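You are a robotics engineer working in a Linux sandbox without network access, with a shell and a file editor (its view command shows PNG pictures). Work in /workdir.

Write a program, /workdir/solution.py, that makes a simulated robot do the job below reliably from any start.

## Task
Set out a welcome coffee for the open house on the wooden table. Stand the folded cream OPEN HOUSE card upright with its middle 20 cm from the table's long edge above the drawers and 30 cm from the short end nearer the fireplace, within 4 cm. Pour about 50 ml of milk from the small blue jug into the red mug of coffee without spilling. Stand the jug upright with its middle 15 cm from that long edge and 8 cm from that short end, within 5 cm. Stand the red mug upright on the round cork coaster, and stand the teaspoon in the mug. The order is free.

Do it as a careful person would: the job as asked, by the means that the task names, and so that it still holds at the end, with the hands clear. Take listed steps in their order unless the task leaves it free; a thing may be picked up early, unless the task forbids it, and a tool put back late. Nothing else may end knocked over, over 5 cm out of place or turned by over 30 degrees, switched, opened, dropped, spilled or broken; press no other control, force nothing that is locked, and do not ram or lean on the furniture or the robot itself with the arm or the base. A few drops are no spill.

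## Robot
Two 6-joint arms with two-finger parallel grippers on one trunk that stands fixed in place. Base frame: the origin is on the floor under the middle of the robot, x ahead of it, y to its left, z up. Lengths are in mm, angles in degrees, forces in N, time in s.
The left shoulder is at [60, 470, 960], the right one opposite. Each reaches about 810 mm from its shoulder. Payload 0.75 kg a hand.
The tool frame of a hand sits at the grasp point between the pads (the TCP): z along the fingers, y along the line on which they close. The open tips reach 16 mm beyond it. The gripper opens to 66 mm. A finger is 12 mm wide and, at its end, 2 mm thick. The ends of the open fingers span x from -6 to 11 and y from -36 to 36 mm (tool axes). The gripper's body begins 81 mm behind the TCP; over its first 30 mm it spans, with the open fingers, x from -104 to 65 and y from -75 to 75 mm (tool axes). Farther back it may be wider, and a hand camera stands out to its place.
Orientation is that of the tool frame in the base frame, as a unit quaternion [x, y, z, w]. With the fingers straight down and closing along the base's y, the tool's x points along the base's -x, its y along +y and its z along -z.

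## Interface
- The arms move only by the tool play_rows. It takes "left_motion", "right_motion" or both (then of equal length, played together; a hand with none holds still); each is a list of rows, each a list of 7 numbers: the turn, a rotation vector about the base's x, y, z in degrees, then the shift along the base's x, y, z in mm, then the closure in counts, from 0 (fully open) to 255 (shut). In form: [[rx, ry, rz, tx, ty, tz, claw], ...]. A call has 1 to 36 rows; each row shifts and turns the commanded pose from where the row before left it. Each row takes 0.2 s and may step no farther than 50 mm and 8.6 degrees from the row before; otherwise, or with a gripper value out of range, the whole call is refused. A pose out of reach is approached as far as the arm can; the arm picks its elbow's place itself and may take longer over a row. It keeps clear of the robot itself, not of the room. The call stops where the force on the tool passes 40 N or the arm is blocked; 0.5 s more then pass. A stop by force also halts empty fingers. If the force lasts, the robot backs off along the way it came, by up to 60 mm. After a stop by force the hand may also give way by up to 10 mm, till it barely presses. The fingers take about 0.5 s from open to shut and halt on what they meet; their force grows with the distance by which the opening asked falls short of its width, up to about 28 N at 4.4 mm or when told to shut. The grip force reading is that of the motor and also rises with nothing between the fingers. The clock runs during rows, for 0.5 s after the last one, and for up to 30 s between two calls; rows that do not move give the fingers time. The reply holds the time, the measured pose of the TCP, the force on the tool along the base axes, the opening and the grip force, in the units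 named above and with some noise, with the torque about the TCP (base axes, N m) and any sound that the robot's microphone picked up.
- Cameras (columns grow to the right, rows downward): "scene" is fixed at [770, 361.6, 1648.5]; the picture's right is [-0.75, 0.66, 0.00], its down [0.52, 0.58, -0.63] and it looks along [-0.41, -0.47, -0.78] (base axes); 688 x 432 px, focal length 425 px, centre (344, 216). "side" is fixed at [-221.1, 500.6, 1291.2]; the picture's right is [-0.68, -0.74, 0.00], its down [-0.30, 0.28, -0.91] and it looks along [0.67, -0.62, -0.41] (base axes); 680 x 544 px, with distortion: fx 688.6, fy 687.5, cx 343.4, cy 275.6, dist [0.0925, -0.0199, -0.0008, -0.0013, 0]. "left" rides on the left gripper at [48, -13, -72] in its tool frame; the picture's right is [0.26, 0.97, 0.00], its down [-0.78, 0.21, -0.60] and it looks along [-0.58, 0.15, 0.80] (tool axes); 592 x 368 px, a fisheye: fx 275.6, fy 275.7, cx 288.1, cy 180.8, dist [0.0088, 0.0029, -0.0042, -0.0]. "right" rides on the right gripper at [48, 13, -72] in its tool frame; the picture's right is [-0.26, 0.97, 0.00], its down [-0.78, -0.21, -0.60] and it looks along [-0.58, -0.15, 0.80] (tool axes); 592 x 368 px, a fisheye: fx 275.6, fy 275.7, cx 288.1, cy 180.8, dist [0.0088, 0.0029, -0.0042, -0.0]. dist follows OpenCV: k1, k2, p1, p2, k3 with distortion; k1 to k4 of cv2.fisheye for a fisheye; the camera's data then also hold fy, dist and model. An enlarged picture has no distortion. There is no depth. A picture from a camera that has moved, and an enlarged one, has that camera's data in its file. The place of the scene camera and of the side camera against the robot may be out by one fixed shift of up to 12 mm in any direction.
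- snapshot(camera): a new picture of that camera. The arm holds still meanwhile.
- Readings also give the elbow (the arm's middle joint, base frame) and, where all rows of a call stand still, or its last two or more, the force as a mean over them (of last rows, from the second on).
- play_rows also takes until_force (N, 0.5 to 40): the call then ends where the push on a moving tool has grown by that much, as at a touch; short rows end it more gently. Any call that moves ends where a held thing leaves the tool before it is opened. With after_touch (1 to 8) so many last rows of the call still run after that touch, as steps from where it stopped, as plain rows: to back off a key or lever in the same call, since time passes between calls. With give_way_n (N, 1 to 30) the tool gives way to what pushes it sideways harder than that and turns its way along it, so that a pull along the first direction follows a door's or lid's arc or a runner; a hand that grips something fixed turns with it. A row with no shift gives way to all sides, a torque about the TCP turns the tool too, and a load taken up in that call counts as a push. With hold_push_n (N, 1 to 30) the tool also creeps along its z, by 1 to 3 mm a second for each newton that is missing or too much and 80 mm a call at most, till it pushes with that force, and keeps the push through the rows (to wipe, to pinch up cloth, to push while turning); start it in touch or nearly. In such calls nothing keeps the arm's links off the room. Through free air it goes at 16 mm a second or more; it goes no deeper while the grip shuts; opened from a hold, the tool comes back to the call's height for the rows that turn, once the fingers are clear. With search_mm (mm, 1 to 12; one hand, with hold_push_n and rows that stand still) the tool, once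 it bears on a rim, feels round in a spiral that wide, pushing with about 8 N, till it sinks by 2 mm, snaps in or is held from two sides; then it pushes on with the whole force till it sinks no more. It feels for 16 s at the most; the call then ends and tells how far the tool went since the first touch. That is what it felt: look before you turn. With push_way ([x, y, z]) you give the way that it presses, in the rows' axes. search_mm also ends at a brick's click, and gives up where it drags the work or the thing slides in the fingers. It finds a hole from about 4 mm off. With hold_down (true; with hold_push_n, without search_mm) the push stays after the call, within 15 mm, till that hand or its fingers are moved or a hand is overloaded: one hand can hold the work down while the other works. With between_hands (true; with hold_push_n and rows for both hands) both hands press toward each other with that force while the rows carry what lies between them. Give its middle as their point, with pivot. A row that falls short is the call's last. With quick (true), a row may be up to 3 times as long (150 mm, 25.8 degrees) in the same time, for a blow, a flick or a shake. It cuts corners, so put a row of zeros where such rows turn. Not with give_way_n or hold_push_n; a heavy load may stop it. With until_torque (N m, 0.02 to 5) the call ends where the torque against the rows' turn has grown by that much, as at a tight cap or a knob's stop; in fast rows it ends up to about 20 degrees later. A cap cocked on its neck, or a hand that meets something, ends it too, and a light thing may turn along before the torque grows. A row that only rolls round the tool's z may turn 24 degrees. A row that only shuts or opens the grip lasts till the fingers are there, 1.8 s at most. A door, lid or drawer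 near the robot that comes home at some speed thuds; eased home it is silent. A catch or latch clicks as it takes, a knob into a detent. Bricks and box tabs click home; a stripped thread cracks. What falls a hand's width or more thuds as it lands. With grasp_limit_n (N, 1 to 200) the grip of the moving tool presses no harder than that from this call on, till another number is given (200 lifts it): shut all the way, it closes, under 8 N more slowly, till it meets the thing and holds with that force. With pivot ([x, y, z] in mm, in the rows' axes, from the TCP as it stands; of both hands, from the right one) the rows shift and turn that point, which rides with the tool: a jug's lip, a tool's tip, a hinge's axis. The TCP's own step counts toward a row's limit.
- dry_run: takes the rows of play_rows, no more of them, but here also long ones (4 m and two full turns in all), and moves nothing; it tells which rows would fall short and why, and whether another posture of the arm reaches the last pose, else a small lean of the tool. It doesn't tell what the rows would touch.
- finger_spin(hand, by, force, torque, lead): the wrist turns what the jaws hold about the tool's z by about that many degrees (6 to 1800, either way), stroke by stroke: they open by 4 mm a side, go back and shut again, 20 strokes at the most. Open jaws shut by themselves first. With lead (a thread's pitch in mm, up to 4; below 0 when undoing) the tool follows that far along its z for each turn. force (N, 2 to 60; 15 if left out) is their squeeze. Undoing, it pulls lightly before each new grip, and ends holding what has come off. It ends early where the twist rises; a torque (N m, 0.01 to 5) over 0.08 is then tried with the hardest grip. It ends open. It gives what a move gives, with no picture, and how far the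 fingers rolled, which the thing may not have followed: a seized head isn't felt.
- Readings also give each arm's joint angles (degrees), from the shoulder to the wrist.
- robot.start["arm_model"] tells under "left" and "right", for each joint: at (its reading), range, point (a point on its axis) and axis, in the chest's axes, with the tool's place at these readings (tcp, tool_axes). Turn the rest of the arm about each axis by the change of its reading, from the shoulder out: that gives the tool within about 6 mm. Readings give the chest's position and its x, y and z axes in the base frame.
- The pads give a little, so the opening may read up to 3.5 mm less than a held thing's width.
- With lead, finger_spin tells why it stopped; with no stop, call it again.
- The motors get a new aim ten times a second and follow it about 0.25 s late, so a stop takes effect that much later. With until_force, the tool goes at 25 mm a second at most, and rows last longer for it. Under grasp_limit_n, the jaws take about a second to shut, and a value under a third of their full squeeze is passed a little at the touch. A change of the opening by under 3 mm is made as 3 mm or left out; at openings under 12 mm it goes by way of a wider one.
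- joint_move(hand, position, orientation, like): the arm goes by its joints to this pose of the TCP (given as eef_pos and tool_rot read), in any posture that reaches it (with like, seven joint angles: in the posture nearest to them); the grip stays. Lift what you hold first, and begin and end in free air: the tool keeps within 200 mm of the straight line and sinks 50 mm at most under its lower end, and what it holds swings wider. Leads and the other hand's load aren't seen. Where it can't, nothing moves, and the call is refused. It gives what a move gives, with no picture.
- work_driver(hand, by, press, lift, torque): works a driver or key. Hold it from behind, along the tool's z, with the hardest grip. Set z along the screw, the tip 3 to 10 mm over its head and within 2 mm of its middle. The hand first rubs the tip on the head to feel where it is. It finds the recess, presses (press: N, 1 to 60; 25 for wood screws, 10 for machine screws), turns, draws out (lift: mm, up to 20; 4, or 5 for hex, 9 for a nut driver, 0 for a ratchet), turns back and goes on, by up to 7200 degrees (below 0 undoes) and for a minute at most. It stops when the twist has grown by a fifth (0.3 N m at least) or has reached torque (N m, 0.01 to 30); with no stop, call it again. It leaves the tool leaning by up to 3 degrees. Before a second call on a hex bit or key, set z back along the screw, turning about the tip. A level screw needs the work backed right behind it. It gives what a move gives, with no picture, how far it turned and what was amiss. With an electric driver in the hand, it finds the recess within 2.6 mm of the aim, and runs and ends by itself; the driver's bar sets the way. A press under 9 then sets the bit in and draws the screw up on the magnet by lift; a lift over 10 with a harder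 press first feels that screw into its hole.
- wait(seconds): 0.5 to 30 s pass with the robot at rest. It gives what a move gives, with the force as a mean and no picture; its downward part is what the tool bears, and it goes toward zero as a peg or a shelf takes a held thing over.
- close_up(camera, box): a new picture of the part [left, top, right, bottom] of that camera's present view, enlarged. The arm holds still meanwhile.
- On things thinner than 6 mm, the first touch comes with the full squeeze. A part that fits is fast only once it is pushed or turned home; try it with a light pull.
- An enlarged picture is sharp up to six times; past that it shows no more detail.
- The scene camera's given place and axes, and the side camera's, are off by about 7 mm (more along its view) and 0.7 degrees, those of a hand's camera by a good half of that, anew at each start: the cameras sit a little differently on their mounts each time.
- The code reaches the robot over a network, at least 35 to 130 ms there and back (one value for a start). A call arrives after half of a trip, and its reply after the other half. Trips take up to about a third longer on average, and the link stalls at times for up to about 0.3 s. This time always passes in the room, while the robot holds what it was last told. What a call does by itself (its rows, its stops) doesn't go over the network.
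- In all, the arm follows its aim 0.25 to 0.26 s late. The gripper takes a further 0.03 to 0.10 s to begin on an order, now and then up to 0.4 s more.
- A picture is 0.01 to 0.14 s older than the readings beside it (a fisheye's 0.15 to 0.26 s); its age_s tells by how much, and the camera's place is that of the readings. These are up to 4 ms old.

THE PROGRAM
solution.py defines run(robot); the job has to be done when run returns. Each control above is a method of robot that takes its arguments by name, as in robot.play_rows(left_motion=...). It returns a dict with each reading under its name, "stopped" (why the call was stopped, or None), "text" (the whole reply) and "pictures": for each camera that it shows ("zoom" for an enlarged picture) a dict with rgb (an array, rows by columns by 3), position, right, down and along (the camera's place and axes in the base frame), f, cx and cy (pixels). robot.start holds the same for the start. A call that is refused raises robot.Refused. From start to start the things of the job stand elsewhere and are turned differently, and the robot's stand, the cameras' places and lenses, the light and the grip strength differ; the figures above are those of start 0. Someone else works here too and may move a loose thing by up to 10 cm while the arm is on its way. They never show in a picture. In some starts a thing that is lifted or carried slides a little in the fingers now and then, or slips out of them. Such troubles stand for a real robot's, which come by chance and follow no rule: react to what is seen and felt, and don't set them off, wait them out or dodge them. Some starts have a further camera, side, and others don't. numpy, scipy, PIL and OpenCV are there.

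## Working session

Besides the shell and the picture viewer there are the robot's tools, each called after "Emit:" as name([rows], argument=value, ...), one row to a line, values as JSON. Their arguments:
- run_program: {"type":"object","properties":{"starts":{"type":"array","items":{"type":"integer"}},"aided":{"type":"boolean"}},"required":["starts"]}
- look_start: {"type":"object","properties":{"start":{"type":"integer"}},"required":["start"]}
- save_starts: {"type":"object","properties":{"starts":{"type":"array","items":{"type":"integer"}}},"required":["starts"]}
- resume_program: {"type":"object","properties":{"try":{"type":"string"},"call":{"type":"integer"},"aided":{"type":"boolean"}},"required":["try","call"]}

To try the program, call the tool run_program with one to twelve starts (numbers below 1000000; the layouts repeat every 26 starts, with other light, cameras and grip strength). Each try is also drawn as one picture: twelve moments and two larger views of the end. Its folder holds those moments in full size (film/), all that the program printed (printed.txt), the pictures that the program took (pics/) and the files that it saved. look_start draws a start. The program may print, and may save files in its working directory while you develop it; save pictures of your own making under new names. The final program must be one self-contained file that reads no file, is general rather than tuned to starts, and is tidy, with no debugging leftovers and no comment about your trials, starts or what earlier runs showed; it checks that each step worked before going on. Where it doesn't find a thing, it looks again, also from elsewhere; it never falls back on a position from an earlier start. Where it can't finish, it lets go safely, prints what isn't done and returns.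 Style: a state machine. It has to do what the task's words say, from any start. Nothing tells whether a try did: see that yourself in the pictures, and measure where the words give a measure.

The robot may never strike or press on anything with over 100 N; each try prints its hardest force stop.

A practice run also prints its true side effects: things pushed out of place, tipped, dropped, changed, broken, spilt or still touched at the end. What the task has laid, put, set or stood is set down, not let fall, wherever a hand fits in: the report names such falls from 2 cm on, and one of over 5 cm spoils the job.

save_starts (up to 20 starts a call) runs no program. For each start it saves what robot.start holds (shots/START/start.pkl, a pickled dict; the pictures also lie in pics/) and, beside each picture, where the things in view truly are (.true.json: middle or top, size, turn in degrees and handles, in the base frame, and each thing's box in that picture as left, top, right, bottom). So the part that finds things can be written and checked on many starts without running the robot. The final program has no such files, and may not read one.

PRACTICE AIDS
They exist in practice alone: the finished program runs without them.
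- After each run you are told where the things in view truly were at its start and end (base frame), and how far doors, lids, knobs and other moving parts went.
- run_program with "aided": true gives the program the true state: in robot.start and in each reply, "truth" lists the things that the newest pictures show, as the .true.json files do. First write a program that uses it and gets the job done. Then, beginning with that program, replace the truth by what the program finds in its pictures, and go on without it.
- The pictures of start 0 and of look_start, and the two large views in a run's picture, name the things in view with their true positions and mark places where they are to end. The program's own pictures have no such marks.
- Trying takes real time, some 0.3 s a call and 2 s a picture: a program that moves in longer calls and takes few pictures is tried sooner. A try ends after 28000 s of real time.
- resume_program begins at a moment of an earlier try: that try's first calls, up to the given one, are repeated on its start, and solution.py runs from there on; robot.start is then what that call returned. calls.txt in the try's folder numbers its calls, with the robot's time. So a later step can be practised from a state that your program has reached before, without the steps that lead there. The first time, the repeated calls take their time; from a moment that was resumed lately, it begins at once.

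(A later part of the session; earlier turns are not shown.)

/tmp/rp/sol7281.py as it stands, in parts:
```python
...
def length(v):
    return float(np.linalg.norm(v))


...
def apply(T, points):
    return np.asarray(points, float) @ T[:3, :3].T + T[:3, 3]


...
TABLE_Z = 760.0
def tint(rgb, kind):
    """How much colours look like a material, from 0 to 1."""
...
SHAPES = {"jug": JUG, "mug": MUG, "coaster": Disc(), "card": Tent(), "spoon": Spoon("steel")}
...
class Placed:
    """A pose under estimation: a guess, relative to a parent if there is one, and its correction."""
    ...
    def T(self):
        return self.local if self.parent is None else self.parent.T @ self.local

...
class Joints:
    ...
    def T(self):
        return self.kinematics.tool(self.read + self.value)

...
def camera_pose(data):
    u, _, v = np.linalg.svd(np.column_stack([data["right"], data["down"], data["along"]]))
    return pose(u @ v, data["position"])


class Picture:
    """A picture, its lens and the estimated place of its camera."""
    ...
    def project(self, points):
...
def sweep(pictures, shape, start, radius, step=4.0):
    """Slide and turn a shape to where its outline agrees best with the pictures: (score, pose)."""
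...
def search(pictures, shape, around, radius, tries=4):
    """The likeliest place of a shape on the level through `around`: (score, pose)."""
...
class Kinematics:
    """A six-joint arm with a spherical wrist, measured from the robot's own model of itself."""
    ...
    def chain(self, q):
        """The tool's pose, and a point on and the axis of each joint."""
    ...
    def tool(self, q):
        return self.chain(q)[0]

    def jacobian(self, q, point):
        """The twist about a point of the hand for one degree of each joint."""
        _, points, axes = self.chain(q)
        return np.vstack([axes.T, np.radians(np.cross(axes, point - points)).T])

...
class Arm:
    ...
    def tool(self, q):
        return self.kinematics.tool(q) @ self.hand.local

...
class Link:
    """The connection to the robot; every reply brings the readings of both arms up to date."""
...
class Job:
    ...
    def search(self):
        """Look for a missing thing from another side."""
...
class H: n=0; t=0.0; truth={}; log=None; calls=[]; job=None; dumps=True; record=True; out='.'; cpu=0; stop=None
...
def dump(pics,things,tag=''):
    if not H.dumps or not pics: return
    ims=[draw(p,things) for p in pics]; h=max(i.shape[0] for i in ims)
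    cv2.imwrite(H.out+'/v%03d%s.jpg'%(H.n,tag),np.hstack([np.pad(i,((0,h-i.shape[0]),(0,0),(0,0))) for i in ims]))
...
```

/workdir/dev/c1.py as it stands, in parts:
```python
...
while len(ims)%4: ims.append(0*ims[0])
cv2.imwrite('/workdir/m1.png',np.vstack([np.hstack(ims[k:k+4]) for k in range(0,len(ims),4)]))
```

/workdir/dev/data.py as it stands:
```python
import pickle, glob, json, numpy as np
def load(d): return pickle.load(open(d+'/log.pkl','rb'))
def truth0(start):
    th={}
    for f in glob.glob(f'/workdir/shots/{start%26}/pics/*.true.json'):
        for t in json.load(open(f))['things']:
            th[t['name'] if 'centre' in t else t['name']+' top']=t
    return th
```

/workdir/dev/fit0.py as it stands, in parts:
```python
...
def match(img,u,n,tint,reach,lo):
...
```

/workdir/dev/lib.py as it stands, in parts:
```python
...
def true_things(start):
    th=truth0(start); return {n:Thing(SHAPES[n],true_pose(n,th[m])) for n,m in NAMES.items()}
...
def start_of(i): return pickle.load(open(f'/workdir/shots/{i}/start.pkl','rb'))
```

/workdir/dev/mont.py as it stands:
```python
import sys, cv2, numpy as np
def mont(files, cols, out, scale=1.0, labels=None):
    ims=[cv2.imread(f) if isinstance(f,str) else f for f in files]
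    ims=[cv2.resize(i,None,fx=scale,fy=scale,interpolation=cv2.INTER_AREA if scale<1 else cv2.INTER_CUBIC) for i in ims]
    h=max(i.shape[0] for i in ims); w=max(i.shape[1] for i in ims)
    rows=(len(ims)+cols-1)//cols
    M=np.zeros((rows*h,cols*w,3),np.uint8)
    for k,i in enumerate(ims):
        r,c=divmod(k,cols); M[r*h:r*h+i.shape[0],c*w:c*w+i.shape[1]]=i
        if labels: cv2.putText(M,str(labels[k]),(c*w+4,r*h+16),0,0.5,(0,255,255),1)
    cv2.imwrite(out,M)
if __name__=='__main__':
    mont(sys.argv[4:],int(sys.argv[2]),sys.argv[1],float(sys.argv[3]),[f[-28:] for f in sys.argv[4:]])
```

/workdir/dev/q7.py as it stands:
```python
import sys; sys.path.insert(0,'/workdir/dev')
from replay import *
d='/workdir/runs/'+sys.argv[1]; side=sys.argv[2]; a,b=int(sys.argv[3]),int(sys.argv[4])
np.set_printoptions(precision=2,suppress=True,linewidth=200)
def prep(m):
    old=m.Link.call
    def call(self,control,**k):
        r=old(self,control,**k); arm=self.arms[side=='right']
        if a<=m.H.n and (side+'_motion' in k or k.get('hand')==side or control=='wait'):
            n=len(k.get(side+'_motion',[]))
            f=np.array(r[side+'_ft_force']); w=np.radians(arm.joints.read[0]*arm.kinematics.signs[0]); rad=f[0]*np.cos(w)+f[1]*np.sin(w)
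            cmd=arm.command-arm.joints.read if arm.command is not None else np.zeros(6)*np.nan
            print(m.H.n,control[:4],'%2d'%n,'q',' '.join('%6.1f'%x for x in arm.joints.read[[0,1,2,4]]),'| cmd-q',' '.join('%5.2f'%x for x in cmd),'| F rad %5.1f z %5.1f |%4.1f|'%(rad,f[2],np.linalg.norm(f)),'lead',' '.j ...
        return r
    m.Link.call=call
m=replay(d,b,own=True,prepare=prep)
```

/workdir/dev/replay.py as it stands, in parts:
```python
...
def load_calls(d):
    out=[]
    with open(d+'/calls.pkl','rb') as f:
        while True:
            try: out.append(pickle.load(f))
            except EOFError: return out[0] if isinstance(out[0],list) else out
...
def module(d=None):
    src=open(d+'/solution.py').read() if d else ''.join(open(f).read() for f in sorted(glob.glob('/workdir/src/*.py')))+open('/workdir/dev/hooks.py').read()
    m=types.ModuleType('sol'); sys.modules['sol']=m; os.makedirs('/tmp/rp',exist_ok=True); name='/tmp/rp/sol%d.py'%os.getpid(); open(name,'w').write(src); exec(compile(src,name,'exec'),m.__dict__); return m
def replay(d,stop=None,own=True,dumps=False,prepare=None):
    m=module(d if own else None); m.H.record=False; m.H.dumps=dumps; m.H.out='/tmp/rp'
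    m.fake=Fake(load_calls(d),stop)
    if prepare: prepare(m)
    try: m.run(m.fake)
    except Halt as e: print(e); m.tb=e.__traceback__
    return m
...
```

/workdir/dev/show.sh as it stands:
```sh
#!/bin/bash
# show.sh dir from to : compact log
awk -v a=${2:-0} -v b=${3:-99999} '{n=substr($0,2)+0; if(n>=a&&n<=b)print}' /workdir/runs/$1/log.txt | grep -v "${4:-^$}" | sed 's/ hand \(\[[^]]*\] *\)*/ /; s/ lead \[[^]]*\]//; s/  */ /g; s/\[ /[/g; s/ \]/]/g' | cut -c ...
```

```bash
cd /workdir && OMP_NUM_THREADS=1 python dev/q7.py 020_start52 left 262 303 | grep -v "^carry\|^lower\|^lift" | cut -c1-118 ; dev/show.sh 020_start52 256 303 'dipped\|fit' | cut -c1-150; python - <<'EOF'
import sys; sys.path.insert(0,'/workdir/dev')
from replay import *
c=load_calls('/workdir/runs/020_start52')
for k in (256,257):
    print(k,c[k][0],c[k][2]['text'][:700]);print()
EOF
```

```text
things are not where they were
262 play  2 q   46.3   48.6   51.1   70.3 | cmd-q -0.17 -4.17 -1.14 -0.20  0.17 -0.14 | F rad   4.8 z   2.0 | 5.4| lea
266 play  4 q   46.4   48.7   51.1   70.8 | cmd-q -0.04 -4.75 -1.62 -0.19  0.47 -0.32 | F rad -14.4 z  -5.9 |15.6| lea
267 wait  0 q   46.4   48.7   51.1   70.8 | cmd-q -0.04 -4.75 -1.62 -0.19  0.47 -0.32 | F rad -13.1 z  -5.3 |14.2| lea
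268 play  3 q   46.4   48.7   50.3   71.8 | cmd-q -0.04 -4.75 -1.38  0.07 -0.23 -0.55 | F rad -29.5 z  -7.4 |30.4| lea
269 play  3 q   46.4   48.8   51.2   70.7 | cmd-q -0.04 -4.85 -0.56 -0.03 -0.06 -0.45 | F rad   7.5 z   1.1 | 7.6| lea
270 play  3 q   46.4   48.8   51.2   70.8 | cmd-q -0.04 -4.85 -2.05 -0.34  0.48 -0.35 | F rad -17.4 z  -6.7 |18.6| lea
271 play  3 q   46.4   48.8   50.0   71.8 | cmd-q -0.04 -4.85 -1.51 -0.24 -0.21 -0.45 | F rad -26.8 z  -7.6 |27.8| lea
272 play  2 q   46.4   48.8   50.1   71.2 | cmd-q  0.03 -4.29 -1.40 -0.14  0.27 -0.44 | F rad  -9.6 z  -3.7 |10.2| lea
276 play  4 q   46.4   48.9   50.6   70.9 | cmd-q -0.33 -4.77 -0.91 -0.25  0.20 -0.47 | F rad  -4.0 z  -3.1 | 5.1| lea
277 wait  0 q   46.3   48.9   50.6   70.9 | cmd-q -0.23 -4.77 -0.91 -0.25  0.20 -0.47 | F rad  -6.4 z  -3.3 | 7.2| lea
278 play  3 q   46.3   48.9   50.4   71.5 | cmd-q -0.23 -4.77 -1.66 -0.15  0.00 -0.47 | F rad -10.6 z  -4.4 |11.5| lea
279 play  3 q   46.3   48.9   50.3   70.8 | cmd-q -0.23 -4.77 -1.71 -0.04  0.06 -0.47 | F rad -10.6 z  -3.8 |11.3| lea
280 play  3 q   46.3   48.9   50.2   71.3 | cmd-q -0.23 -4.77 -1.61 -0.04  0.30 -0.47 | F rad -12.2 z  -5.9 |13.5| lea
281 play  3 q   46.3   49.0   50.2   71.4 | cmd-q -0.23 -4.87 -1.61 -0.04  0.20 -0.47 | F rad -17.1 z  -7.2 |18.5| lea
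282 play  3 q   46.3   49.0   50.1   71.4 | cmd-q -0.23 -4.87 -1.51 -0.04  0.20 -0.47 | F rad -15.7 z  -6.5 |17.1| lea
283 play  3 q   46.2   49.0   50.5   71.3 | cmd-q -0.13 -4.87 -1.16 -0.14  0.30 -0.47 | F rad  11.5 z  -0.4 |11.5| lea
284 play  5 q   46.4   51.0   49.8   70.5 | cmd-q  0.21 -2.97  0.61 -0.11 -1.19 -0.70 | F rad -27.5 z  15.8 |31.8| lea
285 wait  0 q   46.4   51.0   49.7   70.5 | cmd-q  0.21 -2.97  0.71 -0.11 -1.19 -0.70 | F rad -26.9 z  15.9 |31.3| lea
286 play  3 q   46.4   50.1   51.5   68.7 | cmd-q -0.41 -5.23  0.68 -0.21 -0.63 -0.50 | F rad  24.7 z   8.2 |26.0| lea
287 play  3 q   46.4   49.9   51.9   69.1 | cmd-q -0.50 -5.03  0.28 -0.51  0.46 -0.50 | F rad   8.4 z   2.0 | 9.1| lea
288 play  3 q   46.0   49.9   51.1   69.8 | cmd-q -0.19 -5.03 -1.24 -0.28 -0.24 -0.50 | F rad -26.3 z  -4.8 |26.7| lea
289 play  3 q   46.4   49.7   52.3   68.6 | cmd-q  0.12 -4.83 -0.06  0.02  0.02 -0.50 | F rad  10.1 z   3.5 |10.7| lea
290 play  3 q   46.3   49.7   51.2   70.0 | cmd-q -0.17 -4.83 -0.87 -0.08 -0.29 -0.40 | F rad -29.3 z  -5.3 |29.8| lea
291 play  3 q   46.3   49.8   51.8   69.0 | cmd-q -0.17 -4.93 -0.29 -0.08 -0.27 -0.40 | F rad   7.7 z   1.1 | 7.8| lea
292 play  5 q   46.3   50.2   51.4   68.5 | cmd-q  0.01 -3.44  0.54 -0.09 -0.64 -0.31 | F rad -26.8 z   9.2 |28.3| lea
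293 play  2 q   46.3   50.5   50.9   68.9 | cmd-q -0.03 -3.77  0.83 -0.02 -0.89 -0.51 | F rad -28.0 z   8.5 |29.3| lea
297 play  3 q   46.3   51.3   50.9   68.7 | cmd-q -0.03 -4.57  0.83 -0.02 -0.69 -0.51 | F rad   3.2 z   5.3 | 6.2| lea
298 play 11 q   46.1   46.4   52.0   73.8 | cmd-q -0.27 -5.83 -1.75 -0.05  0.80 -0.41 | F rad  21.0 z  -3.1 |21.3| lea
299 play  2 q   46.1   46.4   52.1   74.0 | cmd-q -0.20 -5.27 -1.64  0.03  0.45 -0.51 | F rad -10.2 z  -6.9 |12.4| lea
303 play 18 q  -10.2  -17.4  102.7   90.6 | cmd-q -1.31  2.38 -10.82  2.24 10.30 -1.60 | F rad  14.7 z   6.3 |16.0| le
stop at 303
[256 383] REPLY play_rows stopped in row 3 (left hand): the force on the tool passed its limit at 40 N (the readings are from after the stop); the com
[256 383] TROUBLE the left arm was stopped: stopped in row 3 (left hand): the force on the tool passed its limit at 40 N (the readings are from after 
[256 383] == recover mug cpu 98
[256 383] == carry mug cpu 98
[261 390] go 5 calls, off [-0.2 0.1 -0.1 -0.3 -1. -1.2]
[265 391] obs l car(3 2 -1) coa(6 1 -0) jug(6 3 -1) HELD mug slid [-0.2 0.2 0.3 0.3 0.2 0.1] lean 0.5 low 16.8 w 5.1 
[271 399] go 6 calls, off [0.3 0.3 -0.1 -1.2 -0.4 0.]
[275 400] obs l car(3 2 -1) coa(6 1 -0) jug(5 3 -1) HELD mug slid [-0. 0.2 -0. 0.2 0. 0.1] lean 0.3 low 20.6 w 5.1 
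[275 400] == lower mug cpu 99
[283 411] go 8 calls, off [0.2 0.5 0.3 -0.6 1.4 -4.2]
[291 421] go 8 calls, off [0.3 0.1 -0.2 -0.3 0.8 -4.7]
[292 423] go 1 calls, off [-0.2 -0.1 -0.1 1.1 -1.6 1.9]
[296 424] obs l car(3 2 -1) coa(6 1 -0) jug(5 3 -1) HELD mug slid [0.9 -0.5 -0.1 -0.4 -1.2 -1.] lean 1.1 low 0.3 w 4.9 
[296 424] == release mug cpu 100
[297 426] fingers (26, 200) -> 26.0
[297 426] == withdraw mug cpu 100
[298 429] go 1 calls, off [1.1 0.7 -0.1 -1.8 1.6 -17.4]
[302 430] obs l car(3 2 -1) coa(6 2 -0) jug(6 3 -1) mug(4 2 -1) 
[302 430] == inspect mug cpu 101
256 play_rows t: 383.4
left_eef_pos: [451.6, 22.4, 866.2]
left_tool_rot: [0.769, -0.631, 0.077, 0.072]
left_ft_force: [2.7, -3.5, -0.8]
left_ft_torque: [0.06, 0.18, -0.02]
left_width: 5.1
left_finger_force: 32.5
left_joint angles: [46.4, 48.7, 0.0, 51.3, 7.6, 70.3, 145.6]
left_elbow: [241.8, 278.0, 1113.0]
right_eef_pos: [348.7, -521.2, 1114.5]
right_tool_rot: [0.107, 0.994, -0.007, 0.009]
right_ft_force: [0.1, -1.0, -0.1]
right_ft_torque: [0.01, 0.0, -0.01]
right_width: 65.9
right_finger_force: 0.0
right_joint angles: [-9.6, -12.5, 0.0, 93.2, -0.7, 98.2, 2.6]
right_elbow: [52.9, -469.0, 1266.1]
left joints allow a turn about the tool's z of: [320.0, -30.0]
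chest position: [0.2, 0.1, 959.9]
chest axes: [[

257 joint_move t: 384.4
left_eef_pos: [451.3, 22.6, 865.7]
left_tool_rot: [0.769, -0.631, 0.076, 0.072]
left_ft_force: [16.5, -17.1, -3.7]
left_ft_torque: [0.05, 0.47, -0.05]
left_width: 5.1
left_finger_force: 32.6
left_joint angles: [46.4, 48.7, 0.0, 51.4, 7.5, 70.3, 145.7]
left_elbow: [241.8, 278.0, 1113.0]
right_eef_pos: [348.7, -521.2, 1114.5]
right_tool_rot: [0.107, 0.994, -0.007, 0.009]
right_ft_force: [-0.3, 0.1, 0.2]
right_ft_torque: [0.0, -0.01, 0.0]
right_width: 65.9
right_finger_force: 0.0
right_joint angles: [-9.6, -12.5, 0.0, 93.2, -0.7, 98.2, 2.6]
right_elbow: [52.9, -469.0, 1266.1]
chest position: [0.2, 0.1, 959.9]
chest axes: [[1.0, 0.0, -0.0001], [0.0, 1.0, 0.0], [0.0001, 0.0, 1.0]]
stops 
```

```bash
cd /workdir && python - <<'EOF'
import sys,glob,re,collections; sys.path.insert(0,'/workdir/dev')
from replay import *
seen=collections.Counter(); ex={}
for d in sorted(glob.glob('/workdir/runs/020*')+glob.glob('/workdir/runs/018*')):
    c=load_calls(d)
    for k,(ctl,a,r) in enumerate(c):
        if isinstance(r,str): seen['REFUSED '+r[:80]]+=1; continue
        for line in r['text'].split('\n'):
            if re.match(r'(t|left_\w+( angles)?|right_\w+( angles)?|chest \w+):',line): continue
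            key=ctl+' | '+re.sub(r'-?\d+(\.\d+)?','#',line)[:230]
            seen[key]+=1; ex.setdefault(key,[]).append((d[-2:],k))
for k,v in seen.most_common(): print(v,k,ex.get(k,[])[:3] if v<30 else '')
EOF
```

```text
1555 play_rows | left joints allow a turn about the tool's z of: [#, #] 
1356 close_up | # times; it has an f, cx and cy of its own 
680 play_rows | right joints allow a turn about the tool's z of: [#, #] 
610 snapshot | taken 
578 play_rows | stops so far: #, the hardest at # N 
369 wait | left_mean force: [#, #, #] 
369 wait | right_mean force: [#, #, #] 
210 play_rows | left_mean force: [#, #, #] 
210 play_rows | right_mean force: [#, #, #] 
81 wait | stops so far: #, the hardest at # N 
8 play_rows | stopped in row # (left hand): the force on the tool passed its limit at # N (the readings are from after the stop); the commanded pose is now the measured one [('52', 137), ('52', 144), ('52', 162)]
8 joint_move | stops so far: #, the hardest at # N [('52', 138), ('52', 145), ('52', 163)]
2 play_rows | stopped in row # (left hand): the held thing left the tool; the commanded pose is now the measured one [('t1', 318), ('t1', 374)]
1 play_rows | heard: thud [('54', 254)]
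1 play_rows | stopped in row # (right hand): the held thing left the tool; the commanded pose is now the measured one [('68', 221)]
```

```bash
cd /workdir && cat > dev/q8.py <<'EOF'
"""collect (q, cmd-q, joint torque) for every motion call"""
import sys,pickle; sys.path.insert(0,'/workdir/dev')
from replay import *
name=sys.argv[1]; d='/workdir/runs/'+name; out=[]
def prep(m):
    old=m.Link.call
    def call(self,control,**k):
        r=old(self,control,**k)
        for arm in self.arms:
            s=arm.name
            if s+'_ft_force' in r and arm.command is not None and (s+'_motion' in k or k.get('hand')==s or control=='wait') and not r['stopped']:
                q=arm.joints.read; T=arm.kinematics.tool(q); J=arm.kinematics.jacobian(q,T[:3,3])
                W=np.r_[r[s+'_ft_torque'],np.array(r[s+'_ft_force'])*180/np.pi/1000]
                rows=k.get(s+'_motion'); last=True
                out.append((m.H.n,s,control,q.copy(),arm.command-q,J.T@W,arm.load is not None and [n for n,t in m.H.job.room.things.items() if t is arm.load][0],rows is not None and any(rows[-1][:6]),np.array(r[s+'_ft_force'])))
        return r
    m.Link.call=call
m=replay(d,int(sys.argv[2]) if len(sys.argv)>2 else None,own=True,prepare=prep)
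pickle.dump(out,open('/tmp/tq_%s.pkl'%name,'wb'))
EOF
nproc; export OMP_NUM_THREADS=1; (python dev/q8.py 020_start52 330 & python dev/q8.py 020_start57 & python dev/q8.py 020_start59 & python dev/q8.py 020_start68 & wait) 2>&1 | cut -c1-100 | tail -5
```

```text
2
stop at 330
lift: the spoon is no longer held
lift: the right arm was stopped: stopped in row 8 (right hand): the held thing left the tool; the co
no way is found to move the spoon
Not done: the spoon does not stand in the mug (48 ml of milk)
```

```bash
cd /workdir && cat > dev/q9.py <<'EOF'
import pickle,numpy as np,sys; sys.path.insert(0,'/workdir/dev')
np.set_printoptions(precision=2,suppress=True,linewidth=200)
for name in ('020_start57','020_start59','020_start68','020_start52'):
    D=pickle.load(open('/tmp/tq_%s.pkl'%name,'rb'))
    for side in ('left','right'):
        d=[x for x in D if x[1]==side and not x[7] and x[2]!='joint_move' and (name[-2:]!='52' or x[0]<135)]
        if len(d)<20: continue
        q=np.array([x[3] for x in d]); L=np.array([x[4] for x in d]); T=np.array([x[5] for x in d])
        out=[]
        for j in range(6):
            s1=np.sin(np.radians(q[:,1]+25)); s2=np.sin(np.radians(q[:,1]+q[:,2]))
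            A=np.column_stack([T[:,j],np.ones(len(d))]+([s1,s2] if j==1 else [s2] if j==2 else []))
            w=np.ones(len(d))
            for it in range(8):
                c=np.linalg.lstsq(A*w[:,None],L[:,j]*w,rcond=None)[0]; r=L[:,j]-A@c; w=1/np.sqrt(1+(r/0.15)**2)
            out.append('%s rms %.2f med %.2f |t| %.2f'%(c,r.std(),np.median(abs(r)),np.percentile(abs(T[:,j]),80)))
        print(name,side,len(d)); print('   '+'\n   '.join(out))
EOF
python dev/q9.py
```

```text
020_start57 left 250
   [-0.1  -0.08] rms 0.21 med 0.13 |t| 0.76
   [-0.37 -1.15 -0.57  0.43] rms 0.85 med 0.57 |t| 2.48
   [-0.08  1.23 -1.37] rms 0.33 med 0.19 |t| 4.24
   [-0.46 -0.03] rms 0.44 med 0.21 |t| 0.29
   [-0.01 -0.08] rms 0.41 med 0.30 |t| 2.89
   [-0.85  0.05] rms 0.41 med 0.20 |t| 0.05
020_start57 right 120
   [-0.05 -0.09] rms 0.16 med 0.07 |t| 0.83
   [-0.23 -4.03 -1.36  3.73] rms 0.70 med 0.23 |t| 1.74
   [-0.05  1.74 -2.16] rms 0.65 med 0.28 |t| 3.99
   [-0.25 -0.01] rms 0.24 med 0.14 |t| 0.23
   [-0.03 -0.03] rms 0.35 med 0.19 |t| 2.72
   [-0.73 -0.  ] rms 0.25 med 0.14 |t| 0.07
020_start59 left 80
   [-0.01 -0.  ] rms 0.25 med 0.05 |t| 1.72
   [ -0.   -10.27  -1.32  10.  ] rms 0.38 med 0.03 |t| 1.24
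   [ 0.   -8.74  8.41] rms 0.31 med 0.09 |t| 3.51
   [ 0.02 -0.1 ] rms 0.26 med 0.17 |t| 0.46
   [-0.03 -0.03] rms 0.17 med 0.13 |t| 2.55
   [-1.04 -0.06] rms 0.29 med 0.19 |t| 0.04
020_start59 right 243
   [-0.02  0.  ] rms 0.17 med 0.11 |t| 1.11
   [-0.32 -0.59  0.75 -1.02] rms 0.94 med 0.54 |t| 3.24
   [-0.1   0.65 -1.41] rms 0.39 med 0.22 |t| 5.44
   [-0.56  0.05] rms 0.39 med 0.18 |t| 0.43
   [0.02 0.25] rms 0.32 med 0.24 |t| 3.89
   [-1.12  0.18] rms 0.22 med 0.16 |t| 0.06
020_start68 left 241
   [-0.06 -0.16] rms 0.16 med 0.11 |t| 0.75
   [-0.23 -2.33  0.23  1.28] rms 0.90 med 0.51 |t| 2.52
   [-0.09  2.11 -2.9 ] rms 0.38 med 0.20 |t| 4.51
   [-0.75  0.07] rms 0.33 med 0.18 |t| 0.28
   [0.05 0.26] rms 0.37 med 0.22 |t| 3.39
   [-1.14 -0.1 ] rms 0.23 med 0.14 |t| 0.06
020_start68 right 123
   [-0.02 -0.04] rms 0.12 med 0.08 |t| 1.57
   [-0.35  2.79 -0.99 -3.24] rms 0.52 med 0.22 |t| 2.09
   [-0.05 -1.92  1.63] rms 0.22 med 0.12 |t| 3.03
   [-0.45  0.25] rms 0.29 med 0.17 |t| 0.38
   [-0.04 -0.05] rms 0.21 med 0.13 |t| 2.50
   [-1.3   0.04] rms 0.26 med 0.13 |t| 0.07
020_start52 left 52
   [0.   0.08] rms 0.16 med 0.06 |t| 0.84
   [-0.36 -4.51  0.25  3.23] rms 1.06 med 0.56 |t| 3.15
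   [-0.05 -1.04  0.79] rms 0.41 med 0.28 |t| 5.61
   [-0.27  0.02] rms 0.19 med 0.09 |t| 0.28
   [-0.04 -0.24] rms 0.35 med 0.27 |t| 4.43
   [-0.99  0.05] rms 0.20 med 0.11 |t| 0.07
```

```bash
cd /workdir && cat > dev/q9.py <<'EOF'
import pickle,numpy as np,sys; sys.path.insert(0,'/workdir/dev')
from replay import *
m=module()
np.set_printoptions(precision=2,suppress=True,linewidth=200)
for name in ('020_start57','020_start68','020_start52'):
    D=pickle.load(open('/tmp/tq_%s.pkl'%name,'rb'))
    with open('/workdir/runs/%s/calls.pkl'%name,'rb') as f: st=pickle.load(f)[2]
    for side in ('left',):
        kin=m.Kinematics(st['arm_model'][side],st['chest position'])
        d=[x for x in D if x[1]==side and x[2]!='joint_move' and (name[-2:]!='52' or x[0]<135) and abs(x[4]).max()<6]
        q=np.array([x[3] for x in d]); L=np.array([x[4] for x in d]); load=np.array([x[6] in('mug','jug') for x in d])
        for pt in ('tcp','wrist'):
            T=np.array([kin.jacobian(x[3],kin.tool(x[3])[:3,3] if pt=='tcp' else kin.chain(x[3])[1][3])[3:].T@x[8]*180/np.pi/1000 for x in d])
            out=[]
            for j in range(3):
                s1=np.sin(np.radians(q[:,1]+kin.crook)); s2=np.sin(np.radians(q[:,1]+q[:,2]))
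                A=np.column_stack([T[:,j],np.ones(len(d))]+([s1,s2] if j==1 else [s2] if j==2 else []))
                w=np.ones(len(d))
                for it in range(8):
                    c=np.linalg.lstsq(A*w[:,None],L[:,j]*w,rcond=None)[0]; r=L[:,j]-A@c; w=1/np.sqrt(1+(r/0.15)**2)
                out.append('%s rms %.2f med %.2f t %s'%(c,r.std(),np.median(abs(r)),np.percentile(T[~load,j],[5,25,75,95])))
            print(name,side,pt,len(d),kin.crook,kin.upper,kin.fore,kin.hand); print('   '+'\n   '.join(out))
EOF
python dev/q9.py
```

```text
020_start57 left tcp 251 11.226728662796118 305.85705811702303 299.97743248451206 199.81213676851561
   [-0.1  -0.08] rms 0.22 med 0.13 t [-0.92 -0.25  0.51  1.63]
   [-0.34 -0.83 -0.65 -0.01] rms 0.87 med 0.55 t [-2.67 -1.15  1.3   2.97]
   [-0.07  1.21 -1.35] rms 0.33 med 0.20 t [-5.45 -2.51  2.39  5.31]
020_start57 left wrist 251 11.226728662796118 305.85705811702303 299.97743248451206 199.81213676851561
   [-0.27 -0.09] rms 0.20 med 0.13 t [-0.41 -0.15  0.31  0.57]
   [-0.36 -0.56 -1.04 -0.03] rms 0.29 med 0.18 t [-2.56 -1.84  2.53  4.29]
   [-0.16  1.23 -1.34] rms 0.33 med 0.21 t [-1.85 -1.13  1.27  2.16]
020_start68 left tcp 242 11.230033851908225 305.8270589728777 299.98413291372594 199.7084625147367
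   [-0.05 -0.16] rms 0.17 med 0.11 t [-0.77 -0.25  0.38  1.09]
   [-0.19 -2.17  0.28  1.15] rms 0.92 med 0.50 t [-2.96 -0.5   1.76  3.46]
   [-0.08  2.08 -2.88] rms 0.38 med 0.20 t [-5.21 -2.73  3.31  5.98]
020_start68 left wrist 242 11.230033851908225 305.8270589728777 299.98413291372594 199.7084625147367
   [-0.23 -0.13] rms 0.16 med 0.10 t [-0.58 -0.16  0.36  0.7 ]
   [-0.37 -1.71 -0.68  1.06] rms 0.28 med 0.15 t [-2.86 -2.    2.9   4.68]
   [-0.17  1.83 -2.57] rms 0.36 med 0.23 t [-1.92 -0.87  1.26  2.16]
020_start52 left tcp 52 11.224354417679239 305.8758571708463 299.9790326006136 199.81053525777867
   [0.   0.08] rms 0.16 med 0.06 t [-1.59 -0.38  0.27  1.38]
   [-0.33 -5.23 -0.06  4.11] rms 1.06 med 0.71 t [-2.88 -0.4   1.77  4.12]
   [-0.05 -1.3   1.06] rms 0.41 med 0.29 t [-6.66 -3.01  3.34  6.16]
020_start52 left wrist 52 11.224354417679239 305.8758571708463 299.9790326006136 199.81053525777867
   [-0.16  0.04] rms 0.14 med 0.07 t [-0.6  -0.34  0.18  0.42]
   [-0.36  0.92 -1.12 -1.48] rms 0.29 med 0.21 t [-2.84 -2.08  3.17  4.39]
   [-0.14 -3.02  2.83] rms 0.40 med 0.25 t [-1.97 -1.24  1.34  2.42]
```

```bash
cd /workdir && python - <<'EOF'
import sys,glob,re,collections; sys.path.insert(0,'/workdir/dev')
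from replay import *
c=load_calls('/workdir/runs/020_start52'); last=None
for k,(ctl,a,r) in enumerate(c):
    if isinstance(r,str): continue
    s=[l for l in r['text'].split('\n') if l.startswith('stops so far')]
    if s and s!=last: print(k,ctl,s,bool(r['stopped'])); last=s
print([k for k in c[260][2].keys()])
for k in range(257,263): print(k,c[k][0],c[k][2]['t'],c[k][2]['left_eef_pos'],c[k][2]['left_ft_force'],np.round(c[k][1].get('left_motion',[[0]*7]),1).sum(0)[:6])
EOF
```

```text
137 play_rows ['stops so far: 1, the hardest at 40 N'] True
144 play_rows ['stops so far: 2, the hardest at 40 N'] True
162 play_rows ['stops so far: 3, the hardest at 40 N'] True
178 play_rows ['stops so far: 4, the hardest at 40 N'] True
225 play_rows ['stops so far: 5, the hardest at 40 N'] True
243 play_rows ['stops so far: 6, the hardest at 40 N'] True
256 play_rows ['stops so far: 7, the hardest at 40 N'] True
988 play_rows ['stops so far: 8, the hardest at 40 N'] True
['stopped', 'text', 't', 'left_eef_pos', 'left_tool_rot', 'left_ft_force', 'left_ft_torque', 'left_width', 'left_finger_force', 'left_joint angles', 'left_elbow', 'right_eef_pos', 'right_tool_rot', 'right_ft_force', 'right_ft_torque', 'right_width', 'right_finger_force', 'right_joint angles', 'right_elbow', "left joints allow a turn about the tool's z of", 'chest position', 'chest axes', 'stops so far', 'truth', 'pictures']
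257 joint_move 384.4 [451.3, 22.6, 865.7] [16.5, -17.1, -3.7] [0 0 0 0 0 0]
258 play_rows 385.8 [449.7, 23.7, 865.8] [25.4, -27.8, -10.1] [-1.4 -1.1 -0.3  2.3  0.2 22.4]
259 wait 386.9 [449.8, 23.7, 866.2] [25.1, -27.3, -11.1] [0 0 0 0 0 0]
260 play_rows 388.6 [449.9, 23.3, 868.4] [-22.0, 22.4, -7.0] [-0.4 -0.4  0.2  2.4 -0.9  3.8]
261 play_rows 389.8 [452.6, 22.6, 869.3] [-21.8, 22.0, -6.6] [-0.6 -0.6  0.2  2.8 -1.2  1.8]
262 play_rows 390.7 [452.8, 22.0, 868.0] [2.4, -4.4, 2.0] [ 0.6  0.7  0.  -1.8  0.6 -7.4]
```

```bash
cd /workdir && cat dev/lib.py; cat dev/lay.py | head -30; cat dev/ed.py
```

```text
import glob, os, sys, pickle, json, time
_src=''.join(open(f).read() for f in sorted(glob.glob('/workdir/src/*.py')))
open('/workdir/dev/_cat.py','w').write(_src) if not os.path.exists('/workdir/dev/_cat.py') or open('/workdir/dev/_cat.py').read()!=_src else None
from _cat import *
from data import *
from mont import mont
np.set_printoptions(precision=1,suppress=True,linewidth=200)
NAMES={'jug':'milk jug','mug':'mug','card':'open house sign','coaster':'coaster','spoon':'teaspoon'}
def true_pose(n,t):
    c=np.array(t['centre']); y=t['yaw']
    if n=='mug': c=c-18.6*heading(y)
    if n=='jug': c=c-18.9*heading(y)
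    if n=='spoon': c=c+48*heading(y); y+=180
    return standing(c,y,t['foot_top_z'][0])
def true_things(start):
    th=truth0(start); return {n:Thing(SHAPES[n],true_pose(n,th[m])) for n,m in NAMES.items()}
def draw(pic,things,scale=1,crop=None,mask=True):
    im=np.clip(pic.rgb[:,:,::-1],0,255).astype(np.uint8).copy()
    if mask: im[pic.free<0.5]=im[pic.free<0.5]*0.8+[40,0,40]
    im=cv2.resize(im,None,fx=scale,fy=scale,interpolation=cv2.INTER_CUBIC)
    for t in things:
        for k,p,n in t.outline(pic.eye):
            if not len(p): continue
            for u in (pic.project(p)+.5)*scale-.5:
                x,y=np.round(u).astype(int)
                if 0<=x<im.shape[1] and 0<=y<im.shape[0]: im[y:y+1+(scale>1),x:x+1+(scale>1)]=(0,255,0)
    return im
from scipy.spatial.transform import Rotation
def readT(r,h): return pose(Rotation.from_quat(r[h+'_tool_rot']).as_matrix(), r[h+'_eef_pos'])
def readq(r,h): return np.array(r[h+'_joint angles'])[[0,1,3,4,5,6]]
def start_of(i): return pickle.load(open(f'/workdir/shots/{i}/start.pkl','rb'))
from lib import *
def table_of(i):
    th=truth0(i); tt=true_things(i); yaw=th['coaster']['yaw']
    c=tt['coaster'].at-190*heading(yaw)-180*heading(yaw-90); c[2]=760
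    return c,yaw
if __name__=='__main__':
  for i in range(26):
    tt=true_things(i); c,yaw=table_of(i)
    uv=lambda t:((t.at-c)@heading(yaw),(t.at-c)@heading(yaw-90),wrap(t.yaw-yaw))
    print('%2d'%i,'%3.0f'%yaw,'c(%3.0f,%4.0f)'%tuple(c[:2]),' '.join('%s(%3.0f,%4.0f,%4.0f|%3.0f,%3.0f)'%(n[:3],*tt[n].at[:2],tt[n].yaw,*uv(tt[n])[:2]) for n in tt if n!='coaster'))
def sub(path,old,new):
    path='/workdir/'+(path if '/' in path else 'src/'+path); s=open(path).read(); assert s.count(old)==1,(path,s.count(old),old); open(path,'w').write(s.replace(old,new))
def between(path,start,end,new):
    path='/workdir/'+(path if '/' in path else 'src/'+path); s=open(path).read(); assert s.count(start)==1,(path,s.count(start),start); a=s.index(start); b=s.index(end,a+len(start)) if end else len(s); open(path,'w').write(s[:a]+new+s[b:])
```

Emit:
save_starts(starts=[52,63,100,101,102,103,104,105,106,107,108,109,110,111,112,113,114,115,116,117])

```text
shots/52: start.pkl, pics/000_scene.true.json, pics/000_right.true.json, pics/000_left.true.json, pics/000_side.true.json
shots/63: start.pkl, pics/000_scene.true.json, pics/000_right.true.json, pics/000_left.true.json, pics/000_side.true.json
shots/100: start.pkl, pics/000_scene.true.json, pics/000_right.true.json, pics/000_left.true.json, pics/000_side.true.json
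shots/101: start.pkl, pics/000_scene.true.json, pics/000_right.true.json, pics/000_left.true.json, pics/000_side.true.json
shots/102: start.pkl, pics/000_scene.true.json, pics/000_right.true.json, pics/000_left.true.json, pics/000_side.true.json
shots/103: start.pkl, pics/000_scene.true.json, pics/000_right.true.json, pics/000_left.true.json, pics/000_side.true.json
shots/104: start.pkl, pics/000_scene.true.json, pics/000_right.true.json, pics/000_left.true.json, pics/000_side.true.json
shots/105: start.pkl, pics/000_scene.true.json, pics/000_right.true.json, pics/000_left.true.json, pics/000_side.true.json
shots/106: start.pkl, pics/000_scene.true.json, pics/000_right.true.json, pics/000_left.true.json, pics/000_side.true.json
shots/107: start.pkl, pics/000_scene.true.json, pics/000_right.true.json, pics/000_left.true.json, pics/000_side.true.json
shots/108: start.pkl, pics/000_scene.true.json, pics/000_right.true.json, pics/000_left.true.json, pics/000_side.true.json
shots/109: start.pkl, pics/000_scene.true.json, pics/000_right.true.json, pics/000_left.true.json, pics/000_side.true.json
shots/110: start.pkl, pics/000_scene.true.json, pics/000_right.true.json, pics/000_left.true.json, pics/000_side.true.json
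shots/111: start.pkl, pics/000_scene.true.json, pics/000_right.true.json, pics/000_left.true.json, pics/000_side.true.json
shots/112: start.pkl, pics/000_scene.true.json, pics/000_right.true.json, pics/000_left.true.json, pics/000_side.true.json
shots/113: start.pkl, pics/000_scene.true.json, pics/000_right.true.json, pics/000_left.true.json, pics/000_side.true.json
shots/114: start.pkl, pics/000_scene.true.json, pics/000_right.true.json, pics/000_left.true.json, pics/000_side.true.json
shots/115: start.pkl, pics/000_scene.true.json, pics/000_right.true.json, pics/000_left.true.json, pics/000_side.true.json
shots/116: start.pkl, pics/000_scene.true.json, pics/000_right.true.json, pics/000_left.true.json, pics/000_side.true.json
shots/117: start.pkl, pics/000_scene.true.json, pics/000_right.true.json, pics/000_left.true.json, pics/000_side.true.json
```

```bash
cd /workdir/dev && export OMP_NUM_THREADS=1; cat data.py | head -20; python lay.py; cat > s1.py <<'EOF'
from lib import *
ids=sorted(int(x) for x in os.listdir('/workdir/shots'))
names=sys.argv[1].split(',')
bad=0
for i in ids:
    st=start_of(i); tt=true_things(i); d=st['pictures']['scene']; p=Picture(d,Placed(camera_pose(d)))
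    for n in names:
        t0=time.time(); s,T=search([p],SHAPES[n],np.array([450,0,TABLE_Z]),500,tries=6)
        s2,T2=sweep([p],SHAPES[n],tt[n].T,24)
        off=length((T-tt[n].T)[:2,3]) if T is not None else 999
        if off>30: print(i,n,'found %.2f'%s,'off %.0f'%off,'true %.2f'%s2,'%.1f s'%(time.time()-t0)); bad+=1
print(bad,len(ids))
EOF
python s1.py spoon
```

```text
import pickle, glob, json, numpy as np
def load(d): return pickle.load(open(d+'/log.pkl','rb'))
def truth0(start):
    th={}
    for f in glob.glob(f'/workdir/shots/{start%26}/pics/*.true.json'):
        for t in json.load(open(f))['things']:
            th[t['name'] if 'centre' in t else t['name']+' top']=t
    return th
 0  45 c(261, 120) jug(368, 113,  45| 70, 80) mug(467,  28, 135| 80,211) car(566, -91, 117| 66,365) spo(468, 267, -45|250, 42)
 1  45 c(191, 191) jug(269, 171, 131| 41, 69) mug(377,  56,  53| 36,226) car(521,  -9, -14| 92,374) spo(397, 338, -45|249, 41)
 2  45 c(226, 226) jug(332, 219,  45| 69, 80) mug(390,  99,  52| 26,205) car(468,  35,  46| 36,306) spo(433, 373, -45|250, 42)
 3  45 c(191, 191) jug(284, 191,-141| 65, 65) mug(368, 122, -48| 76,173) car(478, -54, 140| 29,376) spo(397, 338, -45|249, 41)
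 4  45 c(191, 120) jug(257, 127,  59| 51, 42) mug(343,  21,  49| 37,177) car(551, -50,   2|134,374) spo(397, 267, -45|249, 41)
 5  45 c(191, 191) jug(297, 184,  45| 69, 80) mug(380,  89, -48| 61,205) car(533, -60,  23| 64,419) spo(397, 338, -45|249, 41)
 6  45 c(191, 191) jug(277, 211,  59| 75, 47) mug(333, 112, -37| 45,156) car(548,   5, 120|121,384) spo(397, 338, -45|249, 41)
 7   0 c(270,   0) jug(294, -41,  -3| 24, 41) mug(318,-187,-102| 48,187) car(383,-368, 159|113,368) spo(520, -42, -90|250, 42)
 8  45 c(191, 191) jug(259, 192,  39| 49, 47) mug(400,  35, 108| 37,257) car(474, -49, -42| 30,370) spo(397, 338, -45|249, 41)
 9  45 c(191, 191) jug(273, 170,  41| 42, 73) mug(384,  91,-164| 66,207) car(494, -35, -76| 54,374) spo(397, 338, -45|249, 41)
10  45 c(191, 191) jug(282, 168, 132| 48, 80) mug(393,  46,  83| 40,245) car(496, -23,  44| 64,367) spo(397, 338, -45|249, 41)
11   0 c(270,   0) jug(338, -61,  14| 68, 61) mug(346,-170,-107| 76,170) car(323,-362,-177| 53,362) spo(520, -42, -90|250, 42)
12  45 c(191, 191) jug(297, 184,  45| 69, 80) mug(384,  94,-166| 68,204) car(482, -13, -67| 61,350) spo(397, 338, -45|249, 41)
13  45 c(191, 191) jug(270, 172,  93| 42, 69) mug(373, 100, -31| 64,193) car(598,  33, -19|176,399) spo(397, 338, -45|249, 41)
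14  45 c(191, 191) jug(252, 213,  44| 59, 28) mug(486,  19,-125| 87,330) car(569, -89, -25| 69,465) spo(397, 338, -45|249, 41)
15  45 c(191, 262) jug(297, 254,  45| 69, 80) mug(353, 156,  14| 39,190) car(549,  53,  13|105,401) spo(397, 409, -45|249, 41)
16  45 c(191, 191) jug(286, 192,-149| 68, 66) mug(388,  54, 127| 42,236) car(583,  20,-111|156,398) spo(397, 338, -45|249, 41)
17  45 c(191, 191) jug(289, 187,  45| 66, 72) mug(360,  97, -30| 53,185) car(487, -23,-145| 58,360) spo(397, 338, -45|249, 41)
18  45 c(191, 191) jug(274, 174, 109| 47, 70) mug(353,  78, -28| 34,194) car(564,  -1,   0|128,399) spo(397, 338, -45|249, 41)
19  45 c(191, 191) jug(241, 195,  37| 38, 32) mug(315, 108,  53| 29,146) car(600, -28,-173|134,444) spo(397, 338, -45|249, 41)
20  45 c(191, 191) jug(278, 202,-130| 70, 53) mug(341, 114, -23| 52,160) car(500,  13, 158| 92,344) spo(397, 338, -45|249, 41)
21  45 c(226, 226) jug(319, 232,  41| 69, 61) mug(452,  62,  -5| 44,276) car(663, 126, -61|238,379) spo(433, 373, -45|250, 42)
22  45 c(226, 226) jug(308, 215,  73| 50, 66) mug(404,  91,  59| 31,221) car(560,  47,-157|109,362) spo(433, 373, -45|250, 42)
23  45 c(191, 262) jug(277, 299, -51| 87, 35) mug(424,  88, -13| 42,287) car(614,  80, 120|170,427) spo(397, 409, -45|249, 41)
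24  45 c(191, 191) jug(297, 184,  45| 69, 80) mug(396,  99, 135| 80,210) car(461,  16,  57| 67,314) spo(397, 338, -45|249, 41)
25  45 c(191, 191) jug(244, 194,  45| 39, 35) mug(396,  99, 135| 80,210) car(441,  32,-133| 64,289) spo(397, 338, -45|249, 41)
9 spoon found 0.44 off 465 true 0.23 0.7 s
19 spoon found 0.62 off 31 true 0.54 0.5 s
29 spoon found 0.53 off 448 true 0.51 0.6 s
31 spoon found 0.53 off 453 true 0.17 0.6 s
33 spoon found 0.29 off 275 true 0.22 0.6 s
36 spoon found 0.70 off 35 true 0.45 0.6 s
52 spoon found 0.34 off 469 true 0.21 0.6 s
63 spoon found 0.47 off 436 true 0.23 0.6 s
100 spoon found 0.49 off 433 true 0.46 0.6 s
106 spoon found 0.55 off 38 true 0.52 0.6 s
109 spoon found 0.45 off 444 true 0.13 0.4 s
111 spoon found 0.33 off 285 true 0.31 0.5 s
12 60
```

```bash
cd /workdir/dev && export OMP_NUM_THREADS=1; cat > s2.py <<'EOF'
from lib import *
ims=[]
for i in (9,29,31,33,52,63,100,109,111,36):
    st=start_of(i); tt=true_things(i); d=st['pictures']['scene']; p=Picture(d,Placed(camera_pose(d)))
    c=np.round(p.project(apply(tt['spoon'].T,[45,0,5]))).astype(int); rgb=np.pad(np.asarray(d['rgb']),((60,60),(60,60),(0,0)))
    crop=rgb[c[1]+20:c[1]+100,c[0]+20:c[0]+100]
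    t=np.repeat((255*tint(cv2.GaussianBlur(crop.astype(np.float32),(0,0),.6),'steel'))[...,None],3,2).astype(np.uint8)
    ims.append(cv2.resize(np.vstack([crop[:,:,::-1],t]),None,fx=3.4,fy=3.4,interpolation=cv2.INTER_CUBIC))
cv2.imwrite('/workdir/m1.png',np.vstack([np.hstack(ims[:5]),np.hstack(ims[5:])]))
EOF
python s2.py
```

```text
(no output)
```

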